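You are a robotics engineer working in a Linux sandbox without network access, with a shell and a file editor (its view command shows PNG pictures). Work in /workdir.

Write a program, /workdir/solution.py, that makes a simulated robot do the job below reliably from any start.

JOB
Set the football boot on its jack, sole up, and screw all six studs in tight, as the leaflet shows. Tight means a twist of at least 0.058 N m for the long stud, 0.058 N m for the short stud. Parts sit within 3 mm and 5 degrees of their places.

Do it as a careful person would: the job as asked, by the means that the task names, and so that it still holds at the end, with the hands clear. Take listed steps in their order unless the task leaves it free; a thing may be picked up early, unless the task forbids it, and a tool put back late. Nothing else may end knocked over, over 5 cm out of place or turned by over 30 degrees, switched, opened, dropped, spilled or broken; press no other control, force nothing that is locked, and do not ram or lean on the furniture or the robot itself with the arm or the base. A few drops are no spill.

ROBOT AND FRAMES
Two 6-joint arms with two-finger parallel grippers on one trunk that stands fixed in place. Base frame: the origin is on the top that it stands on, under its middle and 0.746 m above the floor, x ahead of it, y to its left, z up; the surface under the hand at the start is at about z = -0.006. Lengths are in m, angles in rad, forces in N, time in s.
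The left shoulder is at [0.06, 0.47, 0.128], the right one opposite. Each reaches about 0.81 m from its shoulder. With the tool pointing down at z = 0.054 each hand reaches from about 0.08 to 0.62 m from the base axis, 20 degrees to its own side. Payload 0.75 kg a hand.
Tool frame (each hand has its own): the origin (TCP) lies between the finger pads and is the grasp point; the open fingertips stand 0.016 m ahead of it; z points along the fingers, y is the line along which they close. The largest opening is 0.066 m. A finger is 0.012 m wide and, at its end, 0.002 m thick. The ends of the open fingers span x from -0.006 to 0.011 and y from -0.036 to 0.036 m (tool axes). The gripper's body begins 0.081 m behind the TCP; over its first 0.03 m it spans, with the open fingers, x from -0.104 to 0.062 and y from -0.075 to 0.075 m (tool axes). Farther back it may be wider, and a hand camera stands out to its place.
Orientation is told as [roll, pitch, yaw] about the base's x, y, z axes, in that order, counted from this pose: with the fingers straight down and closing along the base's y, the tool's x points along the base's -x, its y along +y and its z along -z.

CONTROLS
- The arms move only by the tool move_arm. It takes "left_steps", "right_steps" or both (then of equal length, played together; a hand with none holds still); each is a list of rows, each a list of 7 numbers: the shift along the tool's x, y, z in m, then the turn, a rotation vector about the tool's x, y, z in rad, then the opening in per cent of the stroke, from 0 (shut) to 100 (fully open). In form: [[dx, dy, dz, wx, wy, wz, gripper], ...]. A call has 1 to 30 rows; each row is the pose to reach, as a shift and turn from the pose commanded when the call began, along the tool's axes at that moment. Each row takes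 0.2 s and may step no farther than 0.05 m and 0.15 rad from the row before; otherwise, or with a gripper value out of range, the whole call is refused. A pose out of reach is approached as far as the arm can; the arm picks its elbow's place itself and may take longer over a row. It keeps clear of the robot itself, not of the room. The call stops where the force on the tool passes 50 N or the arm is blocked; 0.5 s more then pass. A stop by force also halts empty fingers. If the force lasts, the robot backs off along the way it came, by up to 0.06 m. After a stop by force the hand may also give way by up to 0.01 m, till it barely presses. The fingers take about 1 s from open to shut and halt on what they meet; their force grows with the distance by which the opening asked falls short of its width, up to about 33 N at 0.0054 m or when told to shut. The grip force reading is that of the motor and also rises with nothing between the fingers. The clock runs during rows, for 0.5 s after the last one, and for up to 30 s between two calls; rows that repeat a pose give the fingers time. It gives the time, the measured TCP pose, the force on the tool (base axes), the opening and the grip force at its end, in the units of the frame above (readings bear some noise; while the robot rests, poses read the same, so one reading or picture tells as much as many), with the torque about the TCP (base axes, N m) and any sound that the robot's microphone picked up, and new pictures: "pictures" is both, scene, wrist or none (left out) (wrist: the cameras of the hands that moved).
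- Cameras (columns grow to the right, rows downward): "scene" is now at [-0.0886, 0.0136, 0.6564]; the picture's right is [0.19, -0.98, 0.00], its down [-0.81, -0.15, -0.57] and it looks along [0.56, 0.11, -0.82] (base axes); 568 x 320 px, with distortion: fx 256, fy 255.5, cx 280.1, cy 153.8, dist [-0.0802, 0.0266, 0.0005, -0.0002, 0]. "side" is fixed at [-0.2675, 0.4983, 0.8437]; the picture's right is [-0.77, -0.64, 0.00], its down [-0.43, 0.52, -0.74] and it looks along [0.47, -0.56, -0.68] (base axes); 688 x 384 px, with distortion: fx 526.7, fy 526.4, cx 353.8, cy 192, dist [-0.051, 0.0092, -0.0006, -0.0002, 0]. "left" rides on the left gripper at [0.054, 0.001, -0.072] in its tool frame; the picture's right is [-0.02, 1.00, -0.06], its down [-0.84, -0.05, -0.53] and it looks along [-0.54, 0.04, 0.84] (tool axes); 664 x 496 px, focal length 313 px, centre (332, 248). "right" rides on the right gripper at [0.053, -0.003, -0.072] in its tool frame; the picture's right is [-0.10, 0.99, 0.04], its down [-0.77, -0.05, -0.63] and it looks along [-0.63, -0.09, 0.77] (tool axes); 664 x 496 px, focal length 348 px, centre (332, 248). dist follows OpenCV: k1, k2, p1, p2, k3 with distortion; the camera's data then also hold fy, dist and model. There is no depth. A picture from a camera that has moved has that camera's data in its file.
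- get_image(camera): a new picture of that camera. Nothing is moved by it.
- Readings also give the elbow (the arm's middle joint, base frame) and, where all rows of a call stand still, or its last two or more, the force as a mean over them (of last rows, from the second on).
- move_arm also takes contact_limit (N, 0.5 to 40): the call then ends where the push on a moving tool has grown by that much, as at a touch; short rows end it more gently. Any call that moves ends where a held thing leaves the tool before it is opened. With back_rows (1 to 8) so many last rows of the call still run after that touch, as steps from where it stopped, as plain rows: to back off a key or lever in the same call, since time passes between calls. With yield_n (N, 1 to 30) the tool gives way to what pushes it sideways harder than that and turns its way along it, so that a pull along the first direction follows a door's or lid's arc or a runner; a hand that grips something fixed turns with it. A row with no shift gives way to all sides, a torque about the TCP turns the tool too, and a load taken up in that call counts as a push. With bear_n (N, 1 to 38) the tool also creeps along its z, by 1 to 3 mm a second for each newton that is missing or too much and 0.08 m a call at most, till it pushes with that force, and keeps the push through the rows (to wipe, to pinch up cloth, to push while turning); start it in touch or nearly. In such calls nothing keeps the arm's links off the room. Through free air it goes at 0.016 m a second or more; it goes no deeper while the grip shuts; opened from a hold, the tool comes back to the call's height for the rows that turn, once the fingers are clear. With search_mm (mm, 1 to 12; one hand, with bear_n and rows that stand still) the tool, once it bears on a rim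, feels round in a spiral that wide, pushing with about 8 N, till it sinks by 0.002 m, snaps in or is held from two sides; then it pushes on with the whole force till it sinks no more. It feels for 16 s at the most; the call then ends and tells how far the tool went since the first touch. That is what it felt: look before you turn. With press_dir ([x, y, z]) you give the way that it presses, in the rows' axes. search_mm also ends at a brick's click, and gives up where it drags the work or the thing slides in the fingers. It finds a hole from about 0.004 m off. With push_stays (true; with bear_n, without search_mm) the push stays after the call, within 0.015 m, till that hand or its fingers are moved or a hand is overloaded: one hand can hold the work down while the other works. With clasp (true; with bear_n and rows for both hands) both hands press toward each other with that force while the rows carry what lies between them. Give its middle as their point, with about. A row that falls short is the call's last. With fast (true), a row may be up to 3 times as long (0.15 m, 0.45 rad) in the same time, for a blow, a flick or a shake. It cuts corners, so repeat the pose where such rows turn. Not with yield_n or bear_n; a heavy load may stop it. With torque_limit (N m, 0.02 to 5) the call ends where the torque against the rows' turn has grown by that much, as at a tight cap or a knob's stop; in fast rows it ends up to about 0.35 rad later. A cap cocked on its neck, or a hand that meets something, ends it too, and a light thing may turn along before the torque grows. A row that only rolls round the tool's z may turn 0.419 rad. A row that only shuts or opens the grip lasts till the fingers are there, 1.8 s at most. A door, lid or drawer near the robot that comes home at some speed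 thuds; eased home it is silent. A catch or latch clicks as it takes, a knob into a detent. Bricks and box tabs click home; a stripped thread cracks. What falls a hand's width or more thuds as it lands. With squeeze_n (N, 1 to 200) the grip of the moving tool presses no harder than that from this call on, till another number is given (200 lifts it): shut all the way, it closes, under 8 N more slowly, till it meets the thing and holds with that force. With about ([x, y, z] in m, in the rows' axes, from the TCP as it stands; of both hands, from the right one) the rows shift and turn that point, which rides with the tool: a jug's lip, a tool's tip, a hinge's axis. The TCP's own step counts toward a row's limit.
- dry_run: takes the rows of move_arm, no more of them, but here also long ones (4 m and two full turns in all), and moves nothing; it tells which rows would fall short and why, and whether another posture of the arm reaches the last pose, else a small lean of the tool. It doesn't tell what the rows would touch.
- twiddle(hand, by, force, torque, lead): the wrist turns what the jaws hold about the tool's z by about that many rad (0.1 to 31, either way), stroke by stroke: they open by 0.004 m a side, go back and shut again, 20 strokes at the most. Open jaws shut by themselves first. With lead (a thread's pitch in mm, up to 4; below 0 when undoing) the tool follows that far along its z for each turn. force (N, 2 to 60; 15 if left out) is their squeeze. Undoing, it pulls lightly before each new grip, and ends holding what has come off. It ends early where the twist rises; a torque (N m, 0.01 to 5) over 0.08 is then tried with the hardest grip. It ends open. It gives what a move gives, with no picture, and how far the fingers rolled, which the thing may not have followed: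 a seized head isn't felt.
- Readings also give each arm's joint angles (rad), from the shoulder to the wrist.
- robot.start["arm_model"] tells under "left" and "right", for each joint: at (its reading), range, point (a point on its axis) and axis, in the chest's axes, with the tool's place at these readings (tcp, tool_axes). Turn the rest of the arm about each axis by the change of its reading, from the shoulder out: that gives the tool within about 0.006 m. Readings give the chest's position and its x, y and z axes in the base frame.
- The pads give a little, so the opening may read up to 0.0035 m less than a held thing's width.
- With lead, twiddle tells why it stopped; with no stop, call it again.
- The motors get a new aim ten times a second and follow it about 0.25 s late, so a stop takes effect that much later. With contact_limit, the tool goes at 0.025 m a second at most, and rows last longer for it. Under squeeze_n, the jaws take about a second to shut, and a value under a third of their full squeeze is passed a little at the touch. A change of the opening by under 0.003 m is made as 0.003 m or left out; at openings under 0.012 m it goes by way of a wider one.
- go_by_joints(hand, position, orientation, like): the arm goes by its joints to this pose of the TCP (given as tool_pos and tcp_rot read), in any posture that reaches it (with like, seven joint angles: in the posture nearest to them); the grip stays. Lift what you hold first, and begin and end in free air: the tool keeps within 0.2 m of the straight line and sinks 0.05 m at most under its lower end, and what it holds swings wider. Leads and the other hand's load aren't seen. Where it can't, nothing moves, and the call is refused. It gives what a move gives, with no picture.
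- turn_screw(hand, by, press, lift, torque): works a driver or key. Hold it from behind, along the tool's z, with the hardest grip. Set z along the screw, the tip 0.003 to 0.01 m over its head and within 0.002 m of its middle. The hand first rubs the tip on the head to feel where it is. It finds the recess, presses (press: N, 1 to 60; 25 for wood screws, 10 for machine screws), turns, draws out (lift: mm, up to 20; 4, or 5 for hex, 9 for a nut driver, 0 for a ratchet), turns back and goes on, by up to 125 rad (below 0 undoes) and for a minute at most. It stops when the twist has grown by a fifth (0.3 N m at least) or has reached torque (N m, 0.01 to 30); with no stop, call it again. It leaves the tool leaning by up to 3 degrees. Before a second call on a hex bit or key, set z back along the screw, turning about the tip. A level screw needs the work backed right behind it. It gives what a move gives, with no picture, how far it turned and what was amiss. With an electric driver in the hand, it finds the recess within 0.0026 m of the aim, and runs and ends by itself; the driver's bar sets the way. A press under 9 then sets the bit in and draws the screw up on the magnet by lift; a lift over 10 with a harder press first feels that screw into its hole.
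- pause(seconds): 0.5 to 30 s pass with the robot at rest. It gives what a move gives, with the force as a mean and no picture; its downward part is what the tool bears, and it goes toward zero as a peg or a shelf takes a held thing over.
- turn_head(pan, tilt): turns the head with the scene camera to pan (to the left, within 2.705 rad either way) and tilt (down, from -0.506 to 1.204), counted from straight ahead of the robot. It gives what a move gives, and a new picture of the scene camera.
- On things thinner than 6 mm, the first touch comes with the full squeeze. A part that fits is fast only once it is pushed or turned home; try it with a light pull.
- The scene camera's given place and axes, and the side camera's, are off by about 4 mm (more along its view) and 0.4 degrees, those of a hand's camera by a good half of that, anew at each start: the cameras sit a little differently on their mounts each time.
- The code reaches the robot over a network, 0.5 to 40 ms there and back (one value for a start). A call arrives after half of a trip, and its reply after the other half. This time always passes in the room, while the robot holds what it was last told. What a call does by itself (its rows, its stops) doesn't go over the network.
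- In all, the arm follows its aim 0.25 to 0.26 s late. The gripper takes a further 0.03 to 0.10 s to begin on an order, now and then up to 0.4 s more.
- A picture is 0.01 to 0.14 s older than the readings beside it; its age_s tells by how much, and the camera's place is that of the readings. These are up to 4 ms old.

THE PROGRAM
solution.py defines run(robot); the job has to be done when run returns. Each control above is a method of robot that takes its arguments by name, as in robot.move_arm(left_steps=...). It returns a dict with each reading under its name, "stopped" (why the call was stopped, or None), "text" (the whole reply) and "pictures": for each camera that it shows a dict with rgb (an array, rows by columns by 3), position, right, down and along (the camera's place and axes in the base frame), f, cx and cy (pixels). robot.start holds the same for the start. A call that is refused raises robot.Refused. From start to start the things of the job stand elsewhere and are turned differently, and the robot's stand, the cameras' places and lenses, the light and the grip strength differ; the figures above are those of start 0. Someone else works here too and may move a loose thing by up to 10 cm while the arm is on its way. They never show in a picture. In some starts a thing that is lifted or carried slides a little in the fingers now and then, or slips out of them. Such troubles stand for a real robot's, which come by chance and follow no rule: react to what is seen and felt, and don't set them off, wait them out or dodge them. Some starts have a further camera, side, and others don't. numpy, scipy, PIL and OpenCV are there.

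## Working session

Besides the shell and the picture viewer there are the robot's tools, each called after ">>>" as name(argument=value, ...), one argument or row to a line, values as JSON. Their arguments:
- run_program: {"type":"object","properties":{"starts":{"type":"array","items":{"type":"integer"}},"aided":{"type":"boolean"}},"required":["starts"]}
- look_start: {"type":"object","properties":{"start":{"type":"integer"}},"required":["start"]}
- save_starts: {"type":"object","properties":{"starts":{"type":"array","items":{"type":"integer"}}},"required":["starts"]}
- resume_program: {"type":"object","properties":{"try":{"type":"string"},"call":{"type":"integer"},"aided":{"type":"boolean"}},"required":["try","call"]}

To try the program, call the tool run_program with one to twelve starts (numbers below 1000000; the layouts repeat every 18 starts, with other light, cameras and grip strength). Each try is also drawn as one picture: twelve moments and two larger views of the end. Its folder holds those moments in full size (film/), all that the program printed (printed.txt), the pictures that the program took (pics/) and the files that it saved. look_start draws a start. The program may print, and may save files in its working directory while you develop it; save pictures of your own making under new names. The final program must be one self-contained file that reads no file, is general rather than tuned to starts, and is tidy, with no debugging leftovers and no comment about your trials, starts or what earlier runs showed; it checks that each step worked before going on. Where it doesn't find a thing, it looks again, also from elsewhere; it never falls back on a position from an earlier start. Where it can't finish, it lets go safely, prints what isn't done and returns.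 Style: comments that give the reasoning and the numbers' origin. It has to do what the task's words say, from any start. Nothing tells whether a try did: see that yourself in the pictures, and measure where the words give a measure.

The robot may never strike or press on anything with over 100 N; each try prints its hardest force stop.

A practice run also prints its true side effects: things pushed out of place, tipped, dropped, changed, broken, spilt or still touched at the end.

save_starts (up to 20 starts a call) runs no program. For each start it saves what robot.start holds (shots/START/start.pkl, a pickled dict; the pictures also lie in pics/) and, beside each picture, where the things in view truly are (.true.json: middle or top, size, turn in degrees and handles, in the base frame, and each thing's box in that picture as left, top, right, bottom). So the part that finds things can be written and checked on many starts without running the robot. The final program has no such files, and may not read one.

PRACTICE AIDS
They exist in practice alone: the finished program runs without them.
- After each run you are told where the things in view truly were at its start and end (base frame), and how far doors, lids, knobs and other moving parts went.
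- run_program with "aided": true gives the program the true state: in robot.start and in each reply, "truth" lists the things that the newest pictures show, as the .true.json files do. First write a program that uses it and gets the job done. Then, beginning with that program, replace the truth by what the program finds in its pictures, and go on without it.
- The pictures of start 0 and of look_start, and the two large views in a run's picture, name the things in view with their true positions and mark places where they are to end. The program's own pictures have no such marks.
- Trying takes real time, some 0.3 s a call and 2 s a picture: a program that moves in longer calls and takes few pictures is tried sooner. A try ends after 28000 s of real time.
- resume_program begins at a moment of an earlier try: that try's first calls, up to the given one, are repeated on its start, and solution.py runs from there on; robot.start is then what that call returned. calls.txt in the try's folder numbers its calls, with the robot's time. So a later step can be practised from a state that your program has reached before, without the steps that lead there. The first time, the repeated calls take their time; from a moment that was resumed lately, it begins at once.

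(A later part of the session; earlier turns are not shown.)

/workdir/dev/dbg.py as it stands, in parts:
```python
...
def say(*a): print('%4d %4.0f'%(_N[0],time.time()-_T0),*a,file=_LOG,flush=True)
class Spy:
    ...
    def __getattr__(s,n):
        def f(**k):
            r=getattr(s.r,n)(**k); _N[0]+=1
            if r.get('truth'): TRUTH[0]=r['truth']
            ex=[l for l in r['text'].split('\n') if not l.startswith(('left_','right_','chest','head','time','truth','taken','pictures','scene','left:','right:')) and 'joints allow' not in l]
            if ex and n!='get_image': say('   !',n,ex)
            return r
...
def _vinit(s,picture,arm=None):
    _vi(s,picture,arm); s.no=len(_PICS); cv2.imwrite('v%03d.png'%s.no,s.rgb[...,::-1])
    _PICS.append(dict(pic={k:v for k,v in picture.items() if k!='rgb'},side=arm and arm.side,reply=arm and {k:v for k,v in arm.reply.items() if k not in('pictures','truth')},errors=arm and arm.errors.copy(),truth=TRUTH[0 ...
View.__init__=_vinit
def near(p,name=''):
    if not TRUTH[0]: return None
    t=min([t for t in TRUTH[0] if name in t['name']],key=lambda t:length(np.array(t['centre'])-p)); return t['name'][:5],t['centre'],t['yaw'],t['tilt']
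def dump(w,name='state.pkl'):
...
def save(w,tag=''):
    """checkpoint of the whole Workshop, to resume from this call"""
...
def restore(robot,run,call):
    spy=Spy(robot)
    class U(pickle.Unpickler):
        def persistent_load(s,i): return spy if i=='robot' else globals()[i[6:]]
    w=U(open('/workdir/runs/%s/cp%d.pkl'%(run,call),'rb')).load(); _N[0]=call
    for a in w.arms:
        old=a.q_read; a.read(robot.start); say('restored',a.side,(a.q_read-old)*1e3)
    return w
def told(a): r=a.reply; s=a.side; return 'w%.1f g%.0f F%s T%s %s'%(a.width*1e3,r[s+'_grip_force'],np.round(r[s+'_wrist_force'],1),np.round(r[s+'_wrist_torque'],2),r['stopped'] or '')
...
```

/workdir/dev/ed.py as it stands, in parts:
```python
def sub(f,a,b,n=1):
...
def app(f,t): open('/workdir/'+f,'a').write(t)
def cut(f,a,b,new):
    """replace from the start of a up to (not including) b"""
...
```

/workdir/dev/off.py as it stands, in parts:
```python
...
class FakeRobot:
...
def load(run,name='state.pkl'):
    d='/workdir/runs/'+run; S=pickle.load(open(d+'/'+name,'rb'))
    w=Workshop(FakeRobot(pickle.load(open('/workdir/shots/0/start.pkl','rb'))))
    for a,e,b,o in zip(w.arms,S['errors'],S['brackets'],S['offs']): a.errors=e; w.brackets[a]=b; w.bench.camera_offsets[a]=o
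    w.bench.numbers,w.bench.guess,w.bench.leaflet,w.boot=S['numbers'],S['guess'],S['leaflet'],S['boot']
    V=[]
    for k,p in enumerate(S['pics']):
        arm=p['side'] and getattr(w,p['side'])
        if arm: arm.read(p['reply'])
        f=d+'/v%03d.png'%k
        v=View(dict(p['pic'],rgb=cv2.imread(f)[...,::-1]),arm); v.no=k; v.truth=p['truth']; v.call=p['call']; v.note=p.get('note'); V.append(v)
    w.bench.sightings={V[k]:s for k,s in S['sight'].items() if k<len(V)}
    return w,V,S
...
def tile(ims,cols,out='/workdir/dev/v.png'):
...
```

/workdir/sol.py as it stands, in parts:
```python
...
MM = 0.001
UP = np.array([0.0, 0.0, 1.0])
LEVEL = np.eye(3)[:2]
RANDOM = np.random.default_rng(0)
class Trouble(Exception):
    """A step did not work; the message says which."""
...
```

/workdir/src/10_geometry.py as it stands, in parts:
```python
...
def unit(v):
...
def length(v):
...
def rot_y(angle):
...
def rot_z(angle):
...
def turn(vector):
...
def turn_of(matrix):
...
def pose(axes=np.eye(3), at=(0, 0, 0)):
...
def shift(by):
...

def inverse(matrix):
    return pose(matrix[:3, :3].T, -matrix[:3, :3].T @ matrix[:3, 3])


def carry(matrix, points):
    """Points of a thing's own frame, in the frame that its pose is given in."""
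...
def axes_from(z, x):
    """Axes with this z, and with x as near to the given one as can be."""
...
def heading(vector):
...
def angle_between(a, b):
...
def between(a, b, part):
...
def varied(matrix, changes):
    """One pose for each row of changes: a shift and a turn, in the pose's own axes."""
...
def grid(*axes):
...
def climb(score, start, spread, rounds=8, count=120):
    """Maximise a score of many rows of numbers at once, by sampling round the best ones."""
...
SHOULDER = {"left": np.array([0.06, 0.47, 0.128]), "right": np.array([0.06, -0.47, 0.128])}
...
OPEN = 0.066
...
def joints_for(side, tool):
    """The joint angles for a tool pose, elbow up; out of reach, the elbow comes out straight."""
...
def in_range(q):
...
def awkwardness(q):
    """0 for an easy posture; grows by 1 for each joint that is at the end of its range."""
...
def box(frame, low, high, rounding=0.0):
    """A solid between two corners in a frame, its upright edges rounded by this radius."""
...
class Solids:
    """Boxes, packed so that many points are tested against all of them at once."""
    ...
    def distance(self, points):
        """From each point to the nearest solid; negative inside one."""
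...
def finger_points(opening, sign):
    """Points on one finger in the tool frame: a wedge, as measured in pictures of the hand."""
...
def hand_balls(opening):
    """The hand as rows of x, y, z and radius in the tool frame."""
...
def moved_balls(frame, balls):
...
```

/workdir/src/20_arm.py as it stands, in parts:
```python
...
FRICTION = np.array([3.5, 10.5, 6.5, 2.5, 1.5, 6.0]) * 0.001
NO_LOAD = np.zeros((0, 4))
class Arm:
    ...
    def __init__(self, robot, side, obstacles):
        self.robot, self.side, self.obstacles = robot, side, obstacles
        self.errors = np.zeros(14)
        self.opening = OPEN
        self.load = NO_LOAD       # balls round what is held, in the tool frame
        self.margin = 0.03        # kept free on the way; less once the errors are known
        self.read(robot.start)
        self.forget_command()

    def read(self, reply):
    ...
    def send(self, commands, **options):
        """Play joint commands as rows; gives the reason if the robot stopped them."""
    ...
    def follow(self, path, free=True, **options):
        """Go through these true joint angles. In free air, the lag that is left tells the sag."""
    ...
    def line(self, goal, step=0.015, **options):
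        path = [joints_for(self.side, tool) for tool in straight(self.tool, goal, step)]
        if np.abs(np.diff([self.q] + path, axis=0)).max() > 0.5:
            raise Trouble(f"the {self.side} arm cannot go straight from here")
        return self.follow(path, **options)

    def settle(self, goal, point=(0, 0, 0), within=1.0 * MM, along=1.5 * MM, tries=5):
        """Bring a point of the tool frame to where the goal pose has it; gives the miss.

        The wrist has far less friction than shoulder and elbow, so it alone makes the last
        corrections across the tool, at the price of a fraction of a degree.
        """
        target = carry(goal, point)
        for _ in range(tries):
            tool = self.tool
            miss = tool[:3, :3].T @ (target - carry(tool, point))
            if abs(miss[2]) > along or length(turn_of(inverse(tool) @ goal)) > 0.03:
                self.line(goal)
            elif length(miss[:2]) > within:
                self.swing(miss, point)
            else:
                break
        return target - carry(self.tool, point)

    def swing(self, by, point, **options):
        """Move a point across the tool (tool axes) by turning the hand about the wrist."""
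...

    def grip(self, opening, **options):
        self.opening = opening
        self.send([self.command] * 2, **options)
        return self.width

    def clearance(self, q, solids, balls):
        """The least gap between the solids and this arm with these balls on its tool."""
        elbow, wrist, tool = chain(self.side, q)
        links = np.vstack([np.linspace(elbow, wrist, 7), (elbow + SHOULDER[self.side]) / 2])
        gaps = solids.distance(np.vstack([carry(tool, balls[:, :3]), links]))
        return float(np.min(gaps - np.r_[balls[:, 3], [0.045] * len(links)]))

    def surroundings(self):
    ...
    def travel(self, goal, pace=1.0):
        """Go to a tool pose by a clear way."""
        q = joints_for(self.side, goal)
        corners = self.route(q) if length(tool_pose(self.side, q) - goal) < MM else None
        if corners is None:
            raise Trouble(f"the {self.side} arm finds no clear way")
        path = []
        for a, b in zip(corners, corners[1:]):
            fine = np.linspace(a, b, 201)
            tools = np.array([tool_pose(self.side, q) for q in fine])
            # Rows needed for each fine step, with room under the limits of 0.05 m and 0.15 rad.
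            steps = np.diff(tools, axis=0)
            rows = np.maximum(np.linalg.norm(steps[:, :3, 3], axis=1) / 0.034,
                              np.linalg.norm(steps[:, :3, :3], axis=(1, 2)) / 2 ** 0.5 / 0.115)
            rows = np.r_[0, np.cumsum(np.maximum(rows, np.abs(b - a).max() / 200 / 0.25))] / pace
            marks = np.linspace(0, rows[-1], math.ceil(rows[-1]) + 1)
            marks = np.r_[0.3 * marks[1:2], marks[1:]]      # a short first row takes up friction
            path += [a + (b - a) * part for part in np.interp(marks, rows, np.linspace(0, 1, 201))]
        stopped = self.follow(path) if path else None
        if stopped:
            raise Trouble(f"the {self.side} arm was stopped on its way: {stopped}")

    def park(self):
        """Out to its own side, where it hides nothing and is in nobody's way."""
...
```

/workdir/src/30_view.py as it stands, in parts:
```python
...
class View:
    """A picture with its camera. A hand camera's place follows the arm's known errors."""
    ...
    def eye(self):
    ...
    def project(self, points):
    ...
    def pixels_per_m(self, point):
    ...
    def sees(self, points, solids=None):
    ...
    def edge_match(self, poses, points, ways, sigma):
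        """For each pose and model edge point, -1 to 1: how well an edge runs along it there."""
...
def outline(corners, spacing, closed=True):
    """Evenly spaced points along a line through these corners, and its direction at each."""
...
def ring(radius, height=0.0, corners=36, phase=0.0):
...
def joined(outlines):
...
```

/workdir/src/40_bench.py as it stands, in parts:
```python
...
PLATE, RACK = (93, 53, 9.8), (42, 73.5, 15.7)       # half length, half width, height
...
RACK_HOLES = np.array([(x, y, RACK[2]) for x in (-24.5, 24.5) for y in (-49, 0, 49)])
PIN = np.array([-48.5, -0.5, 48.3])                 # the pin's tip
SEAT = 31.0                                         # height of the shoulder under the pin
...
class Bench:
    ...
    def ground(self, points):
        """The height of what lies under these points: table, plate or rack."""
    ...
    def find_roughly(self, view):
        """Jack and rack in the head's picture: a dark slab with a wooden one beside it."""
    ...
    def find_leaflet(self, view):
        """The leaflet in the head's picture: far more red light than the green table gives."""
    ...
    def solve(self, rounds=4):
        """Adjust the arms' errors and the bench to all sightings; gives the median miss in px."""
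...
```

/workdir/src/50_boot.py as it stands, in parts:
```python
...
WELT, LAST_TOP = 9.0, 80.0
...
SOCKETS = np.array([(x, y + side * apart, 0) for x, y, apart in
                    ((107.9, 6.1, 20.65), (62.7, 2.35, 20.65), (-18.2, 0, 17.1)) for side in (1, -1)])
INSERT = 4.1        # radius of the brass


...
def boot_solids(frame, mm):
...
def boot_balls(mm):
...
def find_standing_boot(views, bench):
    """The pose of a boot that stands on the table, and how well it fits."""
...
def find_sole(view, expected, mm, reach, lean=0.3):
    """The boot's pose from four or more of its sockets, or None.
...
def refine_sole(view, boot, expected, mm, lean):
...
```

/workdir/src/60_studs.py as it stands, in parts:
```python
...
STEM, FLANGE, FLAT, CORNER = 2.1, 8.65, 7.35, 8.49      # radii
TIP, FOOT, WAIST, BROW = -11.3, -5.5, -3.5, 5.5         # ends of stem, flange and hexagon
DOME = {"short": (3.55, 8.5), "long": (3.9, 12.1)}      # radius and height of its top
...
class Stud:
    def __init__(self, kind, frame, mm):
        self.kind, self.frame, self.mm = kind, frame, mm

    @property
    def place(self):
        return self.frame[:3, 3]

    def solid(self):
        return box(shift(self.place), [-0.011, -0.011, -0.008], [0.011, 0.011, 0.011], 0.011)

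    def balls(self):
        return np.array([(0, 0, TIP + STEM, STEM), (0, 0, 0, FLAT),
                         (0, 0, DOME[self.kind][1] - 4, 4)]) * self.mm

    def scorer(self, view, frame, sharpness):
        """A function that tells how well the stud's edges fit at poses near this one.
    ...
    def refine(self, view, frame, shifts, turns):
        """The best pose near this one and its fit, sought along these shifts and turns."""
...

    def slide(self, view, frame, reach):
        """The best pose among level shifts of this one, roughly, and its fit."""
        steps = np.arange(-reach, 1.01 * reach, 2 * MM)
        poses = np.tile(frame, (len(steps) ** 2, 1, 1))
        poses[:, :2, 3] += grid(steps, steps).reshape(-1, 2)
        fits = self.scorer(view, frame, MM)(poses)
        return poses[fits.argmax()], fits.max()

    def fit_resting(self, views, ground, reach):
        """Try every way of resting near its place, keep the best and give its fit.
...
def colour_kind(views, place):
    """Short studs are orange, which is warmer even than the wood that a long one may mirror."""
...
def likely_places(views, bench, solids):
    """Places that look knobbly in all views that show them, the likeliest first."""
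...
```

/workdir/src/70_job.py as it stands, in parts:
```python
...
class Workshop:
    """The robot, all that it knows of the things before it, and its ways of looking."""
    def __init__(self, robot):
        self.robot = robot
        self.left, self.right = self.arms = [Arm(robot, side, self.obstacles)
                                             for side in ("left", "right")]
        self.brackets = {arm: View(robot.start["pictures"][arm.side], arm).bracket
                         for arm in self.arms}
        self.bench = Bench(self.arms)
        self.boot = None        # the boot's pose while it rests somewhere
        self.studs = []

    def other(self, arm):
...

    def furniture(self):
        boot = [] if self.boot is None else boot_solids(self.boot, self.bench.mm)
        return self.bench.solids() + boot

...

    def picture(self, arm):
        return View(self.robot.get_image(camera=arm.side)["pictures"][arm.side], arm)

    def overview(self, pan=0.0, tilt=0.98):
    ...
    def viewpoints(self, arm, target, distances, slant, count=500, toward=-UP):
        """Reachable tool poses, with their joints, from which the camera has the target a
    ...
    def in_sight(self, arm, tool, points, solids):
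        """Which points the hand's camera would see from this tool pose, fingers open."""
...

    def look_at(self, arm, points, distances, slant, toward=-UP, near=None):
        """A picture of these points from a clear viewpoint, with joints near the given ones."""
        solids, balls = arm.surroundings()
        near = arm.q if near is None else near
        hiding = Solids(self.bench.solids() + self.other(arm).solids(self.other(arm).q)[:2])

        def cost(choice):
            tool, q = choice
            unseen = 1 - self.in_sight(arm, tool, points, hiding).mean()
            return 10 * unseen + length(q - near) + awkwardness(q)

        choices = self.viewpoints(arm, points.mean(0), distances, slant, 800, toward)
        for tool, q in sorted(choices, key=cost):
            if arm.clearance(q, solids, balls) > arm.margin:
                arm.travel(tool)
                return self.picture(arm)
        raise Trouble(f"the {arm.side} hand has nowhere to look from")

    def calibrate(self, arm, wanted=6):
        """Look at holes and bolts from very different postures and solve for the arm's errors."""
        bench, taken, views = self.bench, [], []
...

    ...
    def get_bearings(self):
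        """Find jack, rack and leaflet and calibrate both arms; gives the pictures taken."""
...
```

```bash
cd /workdir/dev && grep -h "boot" ../runs/008_start0/log.txt ../runs/008_start3/log.txt | cut -c1-150; cat > p1.py <<'EOF'
from ed import *
# ---- arm
sub('src/20_arm.py','''        self.load = NO_LOAD       # balls round what is held, in the tool frame
''','''        self.held = None          # the pose of what is held, in the tool frame,
        self.load = NO_LOAD       # and balls round it
''')
sub('src/20_arm.py','''        target = carry(goal, point)
        for _ in range(tries):
            tool = self.tool
''','''        target, sag = carry(goal, point), self.sag.copy()
        for _ in range(tries):
            # Lag that no sag explains means touch: asking for more would only press harder.
            self.sag = np.clip(self.sag, sag - 0.01, sag + 0.01)
            tool = self.tool
''')
cut('src/20_arm.py','    def grip(self','    def clearance','''    def roll(self, by):
        """Turn the last joint alone; such rows may be 0.419 rad long."""
        parts = np.linspace(0, by, math.ceil(abs(by) / 0.41) + 1)[1:]
        return self.send([self.command + part * np.eye(6)[5] for part in parts])

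    def twist(self):
        """The torque against a forward roll as read, the joint's own friction included."""
        return float(-self.as_read[:3, 2] @ self.reply[self.side + "_wrist_torque"])

    def grip(self, opening, squeeze=200):
        """Work the fingers; gives their width. Their jolt frees the joints, so the push that
        friction was holding back is eased first."""
        lead = np.clip(self.command - self.q_read - self.sag, -FRICTION, FRICTION)
        self.opening = opening
        if opening:
            self.held, self.load = None, NO_LOAD
        self.send([self.q_read + self.sag + 0.3 * lead] * 2, squeeze_n=squeeze)
        return self.width

    def hold(self, held, balls):
        self.held, self.load = held, moved_balls(held, balls)

    def placing(self, frame):
        """The tool pose that brings what is held to this pose."""
        return frame @ inverse(self.held)

    def effort(self, tools, solids, balls):
        """How awkward these tool poses are; infinite if one is out of reach or touches."""
        joints = [joints_for(self.side, tool) for tool in tools]
        if all(in_range(q) for q in joints) and all(
                self.clearance(q, solids, balls) > 0 for q in joints):
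            return max(map(awkwardness, joints))
        return math.inf

''')
sub('src/20_arm.py','''        return self.follow(path, **options)

    def settle''','''        stopped = self.follow(path, **options)
        if stopped:
            raise Trouble(f"the {self.side} arm was {stopped}")

    def settle''')
sub('src/20_arm.py','arm was stopped on its way: {stopped}','arm was {stopped}')
sub('src/10_geometry.py','''def inverse(''','''def raised(matrix, by):
    return shift(by * UP) @ matrix


def inverse(''')
app('src/10_geometry.py','''def padded(balls, share):
    """The balls with room round them that grows with the distance from the fingertips."""
    room = share * np.linalg.norm(balls[:, :3] - [0.003, 0, 0.016], axis=1) - 0.02 * share
    return balls + np.outer(np.maximum(room, 0), [0, 0, 0, 1])


def cheapest(choices):
    """Of rows that begin with a cost, the rest of the best one; None if all are infinite."""
    best = min(choices, key=lambda choice: choice[0], default=[math.inf])
    return best[1:] if best[0] < math.inf else None


''')
app('src/30_view.py','''def crossing(views, points):
    """Where the lines of sight to these points, one in each view, come nearest together."""
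    across = [np.eye(3) - np.outer(*[unit(point - view.eye)] * 2)
              for view, point in zip(views, points)]
    return np.linalg.solve(sum(across), sum(part @ point for part, point in zip(across, points)))


''')
sub('src/40_bench.py','PIN = np.array([-48.5, -0.5, 48.3])  ','PIN = np.array([-45.5, 0.0, 48.3])   ')
# ---- sole
sub('src/50_boot.py','''INSERT = 4.1        # radius of the brass
''','''INSERT, BOSS = 4.1, 9.6         # radii of the brass and of the raised ring round it
# The sole's outline, 2 mm back from the bosses.
SOLE = np.array([(x, y, 2) for x, y in (
    (-45.1, -6.6), (-43.1, -14), (-39.3, -20.4), (-33.4, -25.1), (-26.3, -27.8), (-2.2, -28.3),
    (18.1, -26.8), (36.9, -26.8), (50.6, -27.8), (72.3, -32.1), (86.2, -33), (93.8, -32.7),
    (106.3, -30.1), (114, -27.6), (123.4, -22.7), (129.5, -17.7), (133.7, -12), (138.4, -1.5),
    (138.5, 14.1), (136.2, 21.5), (132.9, 27.9), (128.3, 33.3), (122.9, 37.2), (117.6, 39.7),
    (110, 41.5), (98.8, 42.3), (89.5, 42), (82, 40.8), (69.6, 37.6), (49.3, 30.6), (30.7, 27.4),
    (21.9, 26.8), (5.6, 28.1), (-25.5, 28.2), (-33.4, 25.3), (-39.3, 20.4), (-43, 14.3), (-45, 6.6))])
''')
app('src/50_boot.py','''def sole_edges(eye):
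    """The edges of the sole that show from this eye, all in the boot's frame and in mm."""
    points, ways = outline(SOLE, 2)
    facing = np.sum(np.cross(ways, UP) * unit(eye - points), 1) > 0.05
    rings = [outline(socket + ring(radius), spacing) for socket in SOCKETS
             for radius, spacing in ((INSERT, 1), (BOSS, 4))]
    return joined([(points, ways), (points[facing] + (WELT - 2) * UP, ways[facing])] + rings)


def track_sole(view, boot, mm, hiding, reach=6 * MM, depth=1.5 * MM):
    """The pose of a boot that lies within `reach` of this one, and how well its sole fits."""
    points, ways = sole_edges(carry(inverse(boot), view.eye) / mm)
    seen = view.sees(carry(boot, points * mm), hiding)
    if seen.sum() < 20:
        return boot, 0.0
    middle = points[seen].mean(0) * mm
    frame, edges = boot @ shift(middle), (points[seen] * mm - middle, ways[seen])
    # The unknowns: two shifts in the sole's plane, one along the line of sight, and the heading.
    changes = np.eye(6)[[0, 1, 2, 5]]
    changes[2, :3] = unit(carry(inverse(frame), view.eye))

    def score(rows, sigma=2.0):
        return view.edge_match(varied(frame, rows @ changes), *edges, sigma).mean(1)

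    steps = np.arange(-reach, 1.01 * reach, MM)
    rows = grid(steps, steps, [0], [-0.03, 0, 0.03]).reshape(-1, 4)
    best, _ = climb(score, rows[np.argmax(score(rows))], [0.5 * MM, 0.5 * MM, depth, 0.012], 6, 80)
    best, fit = climb(lambda rows: score(rows, 1.0), best, [0.2 * MM, 0.2 * MM, depth / 2, 0.004], 6, 80)
    return varied(frame, best[None] @ changes)[0] @ shift(-middle), fit


''')
cut('src/60_studs.py','    def solid(self)','    def balls','''    def solid(self):
        low, high = (-CORNER, -CORNER, TIP + 2), (CORNER, CORNER, DOME[self.kind][1])
        return box(self.frame, np.array(low) * self.mm, np.array(high) * self.mm, CORNER * self.mm)

''')
sub('src/60_studs.py','''        self.kind, self.frame, self.mm = kind, frame, mm
''','''        self.kind, self.frame, self.mm = kind, frame, mm
        self.socket = None      # the index of the socket whose thread has caught it
        self.tight = False
''')
# ---- workshop
sub('src/70_job.py','''        self.studs = []
''','''        self.studs = []         # those that lie or stand at a known place
''')
cut('src/70_job.py','    def furniture','    def picture','''    def nearest_arm(self, place):
        """The arm to look or work at a place with; the other one makes way."""
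        arm = min(self.arms, key=lambda arm: length(place - SHOULDER[arm.side])
                  + 0.3 * length(place - arm.tool[:3, 3]))
        self.other(arm).park()
        return arm

    def furniture(self):
        boot = [] if self.boot is None else boot_solids(self.boot, self.bench.mm)
        return self.bench.solids() + boot

    def things(self, but=None):
        return self.furniture() + [stud.solid() for stud in self.studs if stud is not but]

    def obstacles(self, arm):
        other = self.other(arm)
        return self.things() + other.solids(other.q)

''')
cut('src/70_job.py','    def look_at','    def calibrate','''    def look_at(self, arm, points, distances, slant=0.7, toward=-UP):
        """A picture of these points from a clear viewpoint: near, square on and easy to reach."""
        solids, balls = arm.surroundings()
        hiding, target = Solids(self.furniture()), points.mean(0)

        def cost(choice):
            tool, q = choice
            sight = target - carry(tool, self.brackets[arm][:3, 3])
            return (10 * (1 - self.in_sight(arm, tool, points, hiding).mean()) + 20 * length(sight)
                    + 2 * angle_between(sight, toward) + 0.5 * length(q - arm.q) + awkwardness(q))

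        for tool, q in sorted(self.viewpoints(arm, target, distances, slant, 1500, toward), key=cost):
            if arm.clearance(q, solids, balls) > arm.margin:
                arm.travel(tool)
                return self.picture(arm)
        raise Trouble(f"the {arm.side} hand has nowhere to look from")

''')
EOF
python3 p1.py && cd .. && git -C /workdir status >/dev/null 2>&1; mv src/70_job.py src/70_workshop.py
cat > src/80_mount.py <<'EOF'
# ------------------------------------------------------- mounting the boot
# No wrist can turn the boot right over above the table. So one hand lifts it by its last and
# holds it sideways, and the other takes it by the waist from the sole's side and sets it down.

def seat_pose(bench):
    return bench.jack @ pose(np.diag([1.0, -1, -1]), np.r_[PIN[:2], SEAT + LAST_TOP] * bench.mm)


def boot_grips(x, z, depth, tilts, mm):
    """Tool poses in the boot's frame that close across it, with the fingertips `depth` beyond
    the point x, z; each comes with its lean from the square grip."""
    return [(abs(math.sin(tilt)), pose(rot_y(tilt) @ rot_z(flip), np.array([x, 0, z]) * mm)
             @ shift((depth * mm - 0.016) * UP)) for tilt in tilts for flip in (0, math.pi)]


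def last_grips(mm):
    return boot_grips(22, LAST_TOP - 2, 12, math.pi + np.array([0, -0.25, 0.25]), mm)


def waist_grips(mm):
    return boot_grips(21, 5, 30, np.arange(-0.75, 0.1, 0.15), mm)


def backed(tool, by):
    return tool @ shift(-by * UP)


def locate_boot(shop):
    """Look at the standing boot from above; gives the arm that looked and its picture."""
    bench = shop.bench
    for _ in range(3):
        if shop.boot is None:
            for arm in shop.arms:
                arm.park()
            shop.boot = find_standing_boot([shop.overview()], bench)[0]
        arm = shop.nearest_arm(shop.boot[:3, 3])
        ends = np.array([(-45, 0, 70), (0, 0, 85), (140, 0, 35), (90, 45, 35), (90, -35, 35)])
        view = shop.look_at(arm, carry(shop.boot, ends * bench.mm), (0.27, 0.36), 0.4)
        expected = shop.boot
        shop.boot, fit = find_standing_boot([view], bench)
        note("boot", fit, length((shop.boot - expected)[:3, 3]))
        if fit < 0.6:
            shop.boot = None
        elif length((shop.boot - expected)[:3, 3]) < 0.03:
            return view
    raise Trouble("the boot is not to be seen standing on the table")


def lift_boot(shop):
    arm, mm = shop.left, shop.bench.mm
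    views = [locate_boot(shop)]
    solids, balls = Solids(shop.bench.solids()), padded(hand_balls(OPEN), 0.1)
    choice = cheapest((lean + arm.effort([shop.boot @ grip, raised(shop.boot @ grip, 0.06)],
                                         solids, balls), grip) for lean, grip in last_grips(mm))
    if choice is None:
        raise Trouble("the boot's last is out of reach")
    grip, = choice
    shop.right.park()
    arm.travel(backed(shop.boot @ grip, 0.05))
    expected = shop.boot
    shop.boot, fit = find_standing_boot(views + [shop.picture(arm)], shop.bench)
    note("boot close", fit, length((shop.boot - expected)[:3, 3]))
    if fit < 0.6 or length((shop.boot - expected)[:3, 3]) > 0.01:
        raise Trouble("the boot is no longer where it was seen")
    arm.line(shop.boot @ grip)
    arm.settle(shop.boot @ grip, within=2 * MM)
    if not 0.021 < arm.grip(0) < 0.03:
        arm.grip(OPEN)
        raise Trouble("the fingers did not close on the last")
    arm.hold(inverse(arm.tool) @ shop.boot, boot_balls(mm))
    shop.boot = None
    arm.line(raised(arm.tool, 0.05), 0.008)


def seating_grip(shop):
    """The squarest grip on the waist with which the right hand reaches the jack."""
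    seat, solids = seat_pose(shop.bench), Solids(shop.bench.solids())
    choice = cheapest((3 * lean + shop.right.effort(
        [seat @ grip, raised(seat @ grip, 0.05), backed(seat @ grip, 0.06)], solids,
        padded(hand_balls(OPEN), 0.05)), grip) for lean, grip in waist_grips(shop.bench.mm))
    if choice is None:
        raise Trouble("the jack is out of reach")
    return choice[0]


def meeting_place(shop, take):
    """A pose for the boot, on its side and as low as can be, that suits both arms."""
    giver, taker = shop.arms
    solids, hand = Solids(shop.things()), hand_balls(OPEN) + [0, 0, 0, 0.025]
    laden = np.vstack([hand, giver.load + [0, 0, 0, 0.03]])
    choices = []
    for _ in range(4000):
        way = rot_z(RANDOM.uniform(0, math.pi))[:, 0]
        boot = pose(axes_from(way, np.cross(RANDOM.choice([-1, 1]) * UP, way)),
                    RANDOM.uniform([0.1, -0.1, 0.1], [0.35, 0.25, 0.3]))
        tool = giver.placing(boot)
        cost = 8 * boot[2, 3] + taker.effort([boot @ take, backed(boot @ take, 0.08)], solids, hand)
        if cost < math.inf:
            choices.append((cost + giver.effort([tool, backed(tool, 0.05)], solids, laden), boot))
    choice = cheapest(choices)
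    if choice is None:
        raise Trouble("the hands have no room to pass the boot")
    return choice[0]


def pass_boot(shop):
    (giver, taker), mm = shop.arms, shop.bench.mm
    take = seating_grip(shop)
    giver.travel(giver.placing(meeting_place(shop, take)), 0.8)
    expected = giver.tool @ giver.held
    view = shop.look_at(taker, carry(expected, SOCKETS * mm), (0.16, 0.24), 0.7, expected[:3, 2])
    boot = find_sole(view, expected, mm, 0.03)
    if boot is None:
        raise Trouble("the sole of the lifted boot is not to be seen")
    note("passing", (inverse(expected) @ boot)[:3, 3] * 1e3, turn_of(inverse(expected) @ boot))
    giver.hold(inverse(giver.tool) @ boot, boot_balls(mm))
    taker.travel(backed(boot @ take, 0.06))
    boot = refine_sole(shop.picture(taker), boot, boot, mm, 0.05)
    note("nearer", boot is not None and (inverse(giver.tool @ giver.held) @ boot)[:3, 3] * 1e3)
    boot = giver.tool @ giver.held if boot is None else boot
    taker.settle(backed(boot @ take, 0.045), within=1.5 * MM, along=5 * MM)
    taker.line(boot @ take, 0.01)
    taker.settle(boot @ take, within=2 * MM, along=3 * MM)
    if not 0.046 < taker.grip(0) < 0.06:
        taker.grip(OPEN)
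        taker.line(backed(taker.tool, 0.06))
        raise Trouble("the fingers did not close on the boot's waist")
    taker.hold(inverse(taker.tool) @ boot, boot_balls(mm))
    giver.grip(OPEN)
    giver.line(backed(giver.tool, 0.05))


def see_held_boot(shop, arm):
    """The boot may have slid or pivoted in the fingers."""
    boot = find_sole(shop.picture(arm), arm.tool @ arm.held, shop.bench.mm, 0.025)
    note("held", boot is not None and (inverse(arm.tool @ arm.held) @ boot)[:3, 3] * 1e3,
         boot is not None and turn_of(inverse(arm.tool @ arm.held) @ boot))
    if boot is not None:
        arm.hold(inverse(arm.tool) @ boot, boot_balls(shop.bench.mm))


def seat_boot(shop):
    """Feel the last's hole onto the pin: it is too narrow for the arm to hit by sight."""
    arm, mm, seat = shop.right, shop.bench.mm, seat_pose(shop.bench)
    pin_length = (PIN[2] - SEAT) * mm
    shop.left.park()
    see_held_boot(shop, arm)
    arm.travel(arm.placing(raised(seat, 0.05)), 0.8)
    # The search finds the hole from 4 mm off; later tries begin that far round the first.
    for aside in np.vstack([np.zeros(3), ring(4.5 * MM, 0, 5)]):
        see_held_boot(shop, arm)
        hole = carry(arm.held, LAST_TOP * mm * UP)
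        above = arm.placing(raised(seat @ shift(aside), pin_length + 3 * MM))
        arm.line(raised(above, 0.006), 0.006)
        arm.settle(above, hole)
        # The rows' axes are those of the tool as it is read.
        down = [float(part) for part in -arm.as_read[2, :3]]
        arm.send([arm.command] * 5, bear_n=5, search_mm=5, press_dir=down)
        off = carry(inverse(seat) @ arm.tool, hole) - LAST_TOP * mm * UP
        note("searched", off * 1e3)
        if -off[2] < pin_length / 3 and length(off[:2]) < 0.012:
            shop.boot = seat
            arm.grip(OPEN)
            arm.line(backed(arm.tool, 0.06), 0.01)
            return
        arm.line(raised(above, 0.015), 0.006)
    raise Trouble("the boot does not go onto the pin")


def is_seated(shop):
    """Look at the sole; a seated boot is level and within the job's 3 mm of its place."""
    mm, seat = shop.bench.mm, seat_pose(shop.bench)
    arm = shop.nearest_arm(seat[:3, 3])
    view = shop.look_at(arm, carry(seat, (SOCKETS - UP) * mm), (0.17, 0.25), 0.5)
    boot = find_sole(view, seat, mm, 0.02)
    if boot is None:
        return False
    off = inverse(seat) @ boot
    note("seated", off[:3, 3] * 1e3, turn_of(off))
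    shop.boot = pose(axes_from(seat[:3, 2], boot[:3, 0]), boot[:3, 3])
    return abs(off[2, 3]) < 3.5 * MM and length(off[:2, 3]) < 0.007 and length(turn_of(off)) < 0.06


def mount_boot(shop):
    """Go on from wherever the boot is: on the table, in the left hand or in the right."""
    if shop.right.held is None:
        if shop.left.held is None:
            lift_boot(shop)
        pass_boot(shop)
    seat_boot(shop)
    if not is_seated(shop):
        raise Trouble("the boot does not sit on its jack")


EOF
cat > src/84_fetch.py <<'EOF'
# ------------------------------------------------ finding and fetching studs

KINDS = ["short"] * 4 + ["long"] * 2        # for each socket, in the leaflet's order
ASTRIDE = 0.027                             # the opening round a stud: 5 mm to spare on each side
HOVER = 0.025


def inspect(shop, place):
    """Look closely at a place; gives the stud that lies there, or None."""
    bench, arm = shop.bench, shop.nearest_arm(place)
    arm.opening = OPEN
    view = shop.look_at(arm, place + ring(0.012, 0.008, 8), (0.13, 0.3), 0.9)
    near = [spot for spot in likely_places([view], bench, Solids(shop.things()))
            if length((spot - place)[:2]) < 0.02]
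    if not near:
        note("inspect: nothing", view.no, place * 1e3)
        return None
    stud = Stud(colour_kind([view], near[0]), shift(near[0]), bench.mm)
    fit = stud.fit_resting([view], bench.ground(near[0]), 0.008)
    note("inspect", view.no, stud.kind, fit, stud.place * 1e3, stud)
    return stud if fit > 0.3 else None


def wide_views(shop):
    """Fresh pictures of the whole table: from the head, and from a hand over each part."""
    for arm in shop.arms:
        arm.opening = OPEN
        arm.park()
    views = [shop.overview()]
    for y in (0.22, 0.03, -0.14, -0.32):
        for x in (0.16, 0.36):
            place = np.array([x, y, shop.bench.table + 0.02]) + RANDOM.uniform(-0.03, 0.03, 3) * [1, 1, 0]
            views.append(shop.look_at(shop.nearest_arm(place), place + ring(0.05, 0, 8), (0.3, 0.42)))
    return views


def survey(shop, views=None):
    """Find the studs whose places are not known."""
    in_vain = []
    for _ in range(3):
        if len(shop.studs) == len(KINDS):
            return
        places = likely_places(views or wide_views(shop), shop.bench, Solids(shop.furniture()))
        views, misses = None, 0
        for place in places:
            known = in_vain + [stud.place for stud in shop.studs]
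            if len(shop.studs) == len(KINDS) or misses == 3:
                break
            if all(length((place - other)[:2]) > 0.014 for other in known):
                stud = inspect(shop, place)
                if stud and all(length(stud.place - other.place) > 0.012 for other in shop.studs):
                    shop.studs.append(stud)
                else:
                    in_vain.append(place)
                    misses += 1


def pinch(frame, axes, opening):
    """The tool pose, in a stud's frame, that has it as deep between the fingers as the ground
    lets it: the fingertips stay 1 mm above what the stud lies on."""
    grip = pose(axes) @ shift([-0.003, 0, -0.0105])
    tool = frame @ grip
    tips = carry(tool, np.vstack([finger_points(opening, sign)[:6] for sign in (1, -1)]))
    too_low = frame[2, 3] - (FLAT - 1.2) * MM - tips[:, 2].min()
    return backed(grip, max(0, too_low) / max(0.3, -tool[2, 2]))


def side_grip(frame, slant, lean=0.0, flip=0.0):
    """A pinch across the hexagon, the fingers `slant` off the stem's direction and leaning
    sideways by `lean`. Unless it is flipped, the camera is on the dome's side."""
    sine, cosine = math.sin(slant), math.cos(slant)
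    axes = rot_z(lean) @ axes_from([0, -sine, -cosine], [0, -cosine, sine]) @ rot_z(flip)
    return pinch(frame, axes, ASTRIDE)


def pick_effort(arm, tool, solids, opening=ASTRIDE):
    """What it costs to come down to this pose: more where there is little room."""
    tools = [tool, raised(tool, HOVER)]
    cost = arm.effort(tools, solids, padded(hand_balls(opening), 0.04))
    if cost < math.inf:
        roomy = padded(hand_balls(opening + 0.005), 0.12)
        cost = min(cost + 1, arm.effort([raised(tool, 1.5 * MM)], solids, roomy))
    return cost


def stud_in(shop, socket, spin):
    """The pose of a stud whose tip is just at a socket's mouth."""
    mouth = shop.boot @ shift(SOCKETS[socket] * shop.bench.mm)
    return mouth @ pose(rot_y(math.pi) @ rot_z(spin), TIP * shop.bench.mm * UP)


def peeking(tool):
    """Up and back from a socket, so that the camera sees it over the held stud."""
    return shift(0.024 * UP - 0.027 * unit(tool[:3, 2] * [1, 1, 0])) @ tool


def best_spin(shop, arm, socket, grip, solids):
    """The cost and the side from which a stud in this grip is best brought to a socket."""
    balls, choices = padded(hand_balls(ASTRIDE), 0.12), []
    for spin in np.radians(np.arange(0, 360, 12)):
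        tool = stud_in(shop, socket, spin) @ grip
        choices.append((arm.effort([tool, raised(tool, HOVER), peeking(tool)], solids, balls), spin))
    return min(choices)


def direct_plans(shop, stud, sockets):
    """Rows of cost, stud, arm, grip and socket: the ways to take it straight to a socket."""
    solids, plans = Solids(shop.things(but=stud)), []
    for arm, slant in itertools.product(shop.arms, np.radians([30, 40, 47, 55, 63, 72, 80])):
        grips = [(3 * abs(lean), side_grip(stud.frame, slant, lean)) for lean in (0, -0.2, 0.2)]
        cost, grip = min(((extra + pick_effort(arm, stud.frame @ grip, solids), grip)
                          for extra, grip in grips), key=lambda choice: choice[0])
        if cost < math.inf:
            # About 55 degrees shares the turn out well and lets the camera see the stud's tilt.
            cost += 2 * abs(slant - 0.96)
            plans += [(cost + best_spin(shop, arm, socket, grip, solids)[0], stud, arm, grip, socket)
                      for socket in sockets]
    return plans


def any_grips(frame):
    """Rows of extra cost, grip and opening, for merely moving a stud."""
    upright = angle_between(frame[:3, 2], UP)
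    grips = [(abs(slant - upright) + 3 * abs(lean), side_grip(frame, slant, lean, flip), ASTRIDE)
             for slant in np.radians(np.arange(30, 151, 15)) for lean in (0, -0.2, 0.2)
             for flip in (0, math.pi)]
    if abs(upright - math.pi / 2) < 0.2:
        # End to end, for a stud that lies along an edge.
        grips += [(1 + abs(lean), pinch(frame, rot_z(lean) @ axes_from([0, -1, 0], [way, 0, 0]), 0.034),
                   0.034) for lean in np.arange(-0.75, 0.8, 0.25) for way in (1, -1)]
    return grips


def pick_stud(shop, stud, arm, grip, opening=ASTRIDE):
    shop.other(arm).park()
    arm.opening = opening
    arm.travel(raised(stud.frame @ grip, HOVER))
    view = shop.picture(arm)
    across = axes_from(stud.place - view.eye, [1, 0.1, 0])[:, :2].T
    frame, fit = stud.refine(view, stud.slide(view, stud.frame, 0.006, across)[0], MM * across,
                             0.05 * UP[None])
    note("pick", view.no, arm.side, stud.kind, fit, (frame - stud.frame)[:3, 3] * 1e3, turn_of(inverse(stud.frame) @ frame), stud)
    shop.studs.remove(stud)
    if fit < 0.25:
        raise Trouble(f"a {stud.kind} stud is no longer where it was seen")
    arm.line(raised(frame @ grip, 0.004), 0.005)
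    miss = arm.settle(frame @ grip, inverse(grip)[:3, 3], 0.8 * MM, MM)
    width = arm.grip(0)
    note("gripped", miss * 1e3, width)
    if not 0.012 < width < opening - 0.008:
        arm.grip(opening)
        arm.line(raised(arm.tool, HOVER))
        raise Trouble(f"the fingers did not close on the {stud.kind} stud")
    arm.hold(inverse(grip), stud.balls())
    arm.line(raised(arm.tool, HOVER), 0.006)


def free_place(shop, arm, grip, opening):
    """Where a stud in this grip can be laid so that it is easy to fetch later."""
    bench = shop.bench
    solids = Solids(shop.things() + boot_solids(seat_pose(bench), bench.mm))
    places = grid(np.arange(0.12, 0.45, 0.025), np.arange(-0.36, 0.36, 0.025), [0.0]).reshape(-1, 3)
    places[:, 2] = bench.table + FLAT * bench.mm
    around = np.vstack([ring(radius, 0, 12) for radius in (0.01, 0.025, 0.04)])
    for place in sorted(places, key=lambda place: length(place - arm.tool[:3, 3])):
        if solids.distance(place + around).min() < 0.006:
            continue
        choices = []
        for way in np.radians(np.arange(0, 360, 30)):
            frame = pose(rot_z(way) @ turn([math.pi / 2, 0, 0]), place)
            later = min(max(pick_effort(taker, frame @ side_grip(frame, slant), solids)
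                            for slant in (0.82, 1.1)) for taker in shop.arms)
            if later < 0.5:
                choices.append((later + pick_effort(arm, frame @ grip, solids, opening), frame))
        choice = cheapest(choice for choice in choices if choice[0] < 1)
        if choice:
            return choice[0]
    raise Trouble("there is no free place to lay a stud")


def lay_down(shop, stud, arm, opening=ASTRIDE):
    grip = inverse(arm.held)
    lying = pose(turn([math.pi / 2, 0, 0]))
    shallow = pinch(lying, grip[:3, :3], opening)
    stud.frame = free_place(shop, arm, shallow, opening)
    tool = max(stud.frame @ grip, stud.frame @ shallow, key=lambda tool: tool[2, 3])
    arm.travel(raised(tool, HOVER))
    arm.line(raised(tool, 0.004), 0.005)
    arm.settle(tool, arm.held[:3, 3], tries=2)
    arm.grip(opening)
    shop.studs.append(stud)
    arm.line(raised(arm.tool, HOVER), 0.006)


def move_stud(shop, stud):
    """Lay a stud that is hard to get at where it is easy; tells whether it could be reached."""
    solids = Solids(shop.things(but=stud))
    choice = cheapest((extra + pick_effort(arm, stud.frame @ grip, solids, opening), arm, grip, opening)
                      for extra, grip, opening in any_grips(stud.frame) for arm in shop.arms)
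    if choice is None:
        return False
    arm, grip, opening = choice
    pick_stud(shop, stud, arm, grip, opening)
    lay_down(shop, stud, arm, opening)
    shop.studs.remove(stud)
    shop.studs += filter(None, [inspect(shop, stud.place)])
    return True


def blocked_studs(shop):
    """The studs that could not be fetched with ease once the boot is on the jack."""
    standing, shop.boot = shop.boot, seat_pose(shop.bench)
    blocked = [stud for stud in shop.studs if not any(
        plan[0] < 1.4 for plan in direct_plans(shop, stud, [KINDS.index(stud.kind)]))]
    shop.boot = standing
    return blocked


EOF
cat > src/86_screw.py <<'EOF'
# ------------------------------------------------------- screwing a stud in

TIGHT = 0.058               # N m, as the job asks
PITCH = 1.0                 # mm a turn
STROKE = 5 * math.pi / 3    # five flats, so that the fingers meet flats again after going back
SPINNING = 0.024            # the opening that clears the corners


def see_socket(shop, view, socket, more=(), **options):
    """Follow the boot, which has some play on its jack; gives where the socket's mouth is."""
    hiding = Solids(shop.bench.solids() + [stud.solid() for stud in [*shop.studs, *more]])
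    boot, fit = track_sole(view, shop.boot, shop.bench.mm, hiding, **options)
    note("socket", view.no, fit, (carry(boot, SOCKETS[socket] * shop.bench.mm) - carry(shop.boot, SOCKETS[socket] * shop.bench.mm)) * 1e3)
    if fit < 0.3:
        raise Trouble("the sole is not to be seen where it should be")
    return boot, carry(boot, SOCKETS[socket] * shop.bench.mm)


def see_held_stud(stud, arm, view):
    """The stud may have slid or pivoted; the fingers only keep it midway between them."""
    frame = view.tool @ arm.held
    across = axes_from(frame[:3, 3] - view.eye, view.tool[:3, 1])[:, :2].T
    turns = np.array([0.06 * view.tool[:3, 1], 0.15 * frame[:3, 2]])
    stud.frame, fit = stud.refine(view, frame, [[0.5 * MM], [1.5 * MM]] * across, turns)
    note("in hand", view.no, fit, (inverse(frame) @ stud.frame)[:3, 3] * 1e3, turn_of(inverse(frame) @ stud.frame))
    arm.hold(inverse(view.tool) @ stud.frame, stud.balls())


def is_caught(shop, stud, arm, socket):
    """Pull lightly with the wrist: a caught stud holds, or takes the boot along, so the sole
    stays where it is in the hand's picture."""
    def mouth_pixel():
        view, stud.frame = shop.picture(arm), arm.tool @ arm.held
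        mouth = see_socket(shop, view, socket, [stud], reach=0.009)[1]
        return view.project(mouth) / view.pixels_per_m(mouth)

    pressing, before, tool = arm.command, mouth_pixel(), arm.tool
    arm.swing([0.006, 0.004], arm.held[:3, 3], free=False)
    slipped = length(mouth_pixel() - before)
    note("tug", slipped * 1e3, (inverse(tool) @ arm.tool)[:3, 3] * 1e3, stud)
    if slipped < 1.2 * MM:
        arm.send([pressing] * 2)
    return slipped < 1.2 * MM


def start_stud(shop, stud, arm, socket):
    """Stand the held stud in a socket so that the thread catches it, and let go."""
    solids = Solids(shop.things())
    # The thread catches a tip within a millimetre or two; later tries go round the first.
    for aside in np.vstack([np.zeros((2, 3)), ring(1.5 * MM, 0, 3)]):
        cost, spin = best_spin(shop, arm, socket, inverse(arm.held), solids)
        if cost == math.inf:
            break
        arm.travel(peeking(arm.placing(stud_in(shop, socket, spin))))
        view = shop.picture(arm)
        see_held_stud(stud, arm, view)
        shop.boot, mouth = see_socket(shop, view, socket, [stud])
        tool = shift(aside) @ arm.placing(stud_in(shop, socket, spin))
        tool = min((tool @ arm.held @ pose(rot_z(angle)) @ inverse(arm.held)
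                    for angle in np.arange(-0.6, 0.61, 0.05)),
                   key=lambda other: length(turn_of(inverse(arm.tool) @ other)))
        tip = carry(arm.held, TIP * stud.mm * UP)
        arm.line(raised(tool, 0.016), 0.008)
        arm.line(raised(tool, 0.008), 0.003)
        miss = arm.settle(raised(tool, 0.005), tip, 0.6 * MM, MM)
        arm.line(raised(tool, -0.002), 0.0015, free=False)
        note("down", miss * 1e3, (carry(arm.tool, tip) - mouth) * 1e3, arm)
        if is_caught(shop, stud, arm, socket):
            stud.frame, stud.socket = stud_in(shop, socket, spin), socket
            shop.studs.append(stud)
            arm.grip(ASTRIDE)
            arm.line(raised(backed(arm.tool, 0.01), 0.02), 0.006)
            return
        arm.line(raised(tool, HOVER), 0.006, free=False)
    lay_down(shop, stud, arm)
    raise Trouble(f"the thread does not catch the {stud.kind} stud")


def at_roll(arm, tool, angle):
    """The same tool pose, but with the last joint at this angle."""
    return tool @ pose(rot_z(angle - joints_for(arm.side, tool)[5]))


def over(stud, height):
    """The tool along a standing stud with its fingertips at this height over the stud's middle."""
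    return stud.frame @ pose(np.diag([1.0, -1, -1]), (height + 0.016) * UP)


def turning_arm(shop, stud):
    solids, balls = Solids(shop.furniture()), padded(hand_balls(SPINNING), 0.05)
    choice = cheapest((arm.effort([at_roll(arm, over(stud, height), angle) for height in (0, 0.02)
                                   for angle in np.linspace(-2.3, 2.3, 7)], solids, balls)
                       + length(arm.tool[:3, 3] - stud.place), arm) for arm in shop.arms)
    if choice is None:
        raise Trouble("neither hand has room to turn over a stud")
    shop.other(choice[0]).park()
    return choice[0]


def see_standing_stud(shop, stud, arm):
    """Measure the stud from two opposite sides; gives the gap that is left under its flange."""
    arm.opening = OPEN
    above = over(stud, DOME[stud.kind][1] * stud.mm + 0.008)
    first = 0.6 if arm.q[5] > -1 else -2.4
    arm.travel(at_roll(arm, above, first))
    views = [shop.picture(arm)]
    arm.roll(-3 if first > 0 else 3)
    views.append(shop.picture(arm))
    boots, mouths = zip(*(see_socket(shop, view, stud.socket) for view in views))
    mouth = crossing(views, mouths)
    shop.boot = shift(mouth - mouths[1]) @ boots[1]
    trials = []
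    for spin in np.radians(np.arange(0, 60, 10)):
        for sunk in np.arange(-1, 7, 1.5) * MM:
            frame = raised(stud_in(shop, stud.socket, spin), -sunk)
            trials.append((sum(stud.scorer(view, frame, MM)(frame[None])[0] for view in views), frame))
    fits = max(([stud.refine(view, frame, 0.6 * MM * LEVEL, 0.08 * UP[None]) for view in views]
                for _, frame in sorted(trials, key=lambda trial: trial[0])[-3:]),
               key=lambda pair: pair[0][1] + pair[1][1])
    stud.frame = pose(between(fits[0][0], fits[1][0], 0.5)[:3, :3],
                      crossing(views, [frame[:3, 3] for frame, _ in fits]))
    gap = stud.place[2] + FOOT * stud.mm - mouth[2]
    note("standing", views[0].no, fits[0][1], fits[1][1], (stud.place - mouth) * 1e3, "gap", gap * 1e3, turn_of(inverse(fits[0][0]) @ fits[1][0])[2], stud)
    if fits[0][1] + fits[1][1] < 0.4:
        shop.studs.remove(stud)
        raise Trouble(f"the {stud.kind} stud does not stand in its socket")
    return gap


def regrip(arm, tool, squeeze):
    """Open, roll back by whole flats, make good the arm's drift and shut again."""
    if not arm.opening:
        arm.grip(SPINNING)
        arm.roll(-math.floor((arm.q[5] + STROKE / 2 + 0.1) / (math.pi / 3)) * math.pi / 3)
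    miss = arm.settle(at_roll(arm, tool, arm.q[5]), 0.012 * UP, 1.2 * MM, MM, 3)
    width = arm.grip(0, squeeze)
    note("regrip", miss * 1e3, (arm.tool - tool)[:3, 3] * 1e3, arm)
    if not 0.012 < width < 0.018:
        raise Trouble("the fingers did not close on the standing stud")
    return width


def run_down(arm, tool, angle):
    """Spin a stud in by whole strokes, with a light grip."""
    while angle > 0.5:
        width = regrip(arm, tool, 10)
        by = min(angle, STROKE / 2 - arm.q[5])
        if arm.roll(by) or abs(arm.width - width) > 2.5 * MM:
            raise Trouble("the fingers came off a stud while turning it")
        angle -= by


def pull_tight(arm, tool):
    """Turn in small steps till the stud stops; gives the twist that it then holds.

    Once it stops, the hexagon prises the fingers apart, and turning on would walk the hand
    off it. The twist is counted from that of the free steps, which is the joint's friction.
    """
    free = []
    for _ in range(4):
        width = regrip(arm, tool, 20)
        while arm.q[5] < STROKE / 2 - 0.2:
            if arm.roll(0.22):
                raise Trouble("the fingers came off a stud while turning it")
            friction = np.median(free + [0.15])
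            note("  step", len(free), "%.1f %.2f" % (arm.width * 1e3, arm.twist()))
            if arm.twist() > friction + 0.2 or abs(arm.width - width) > 0.7 * MM:
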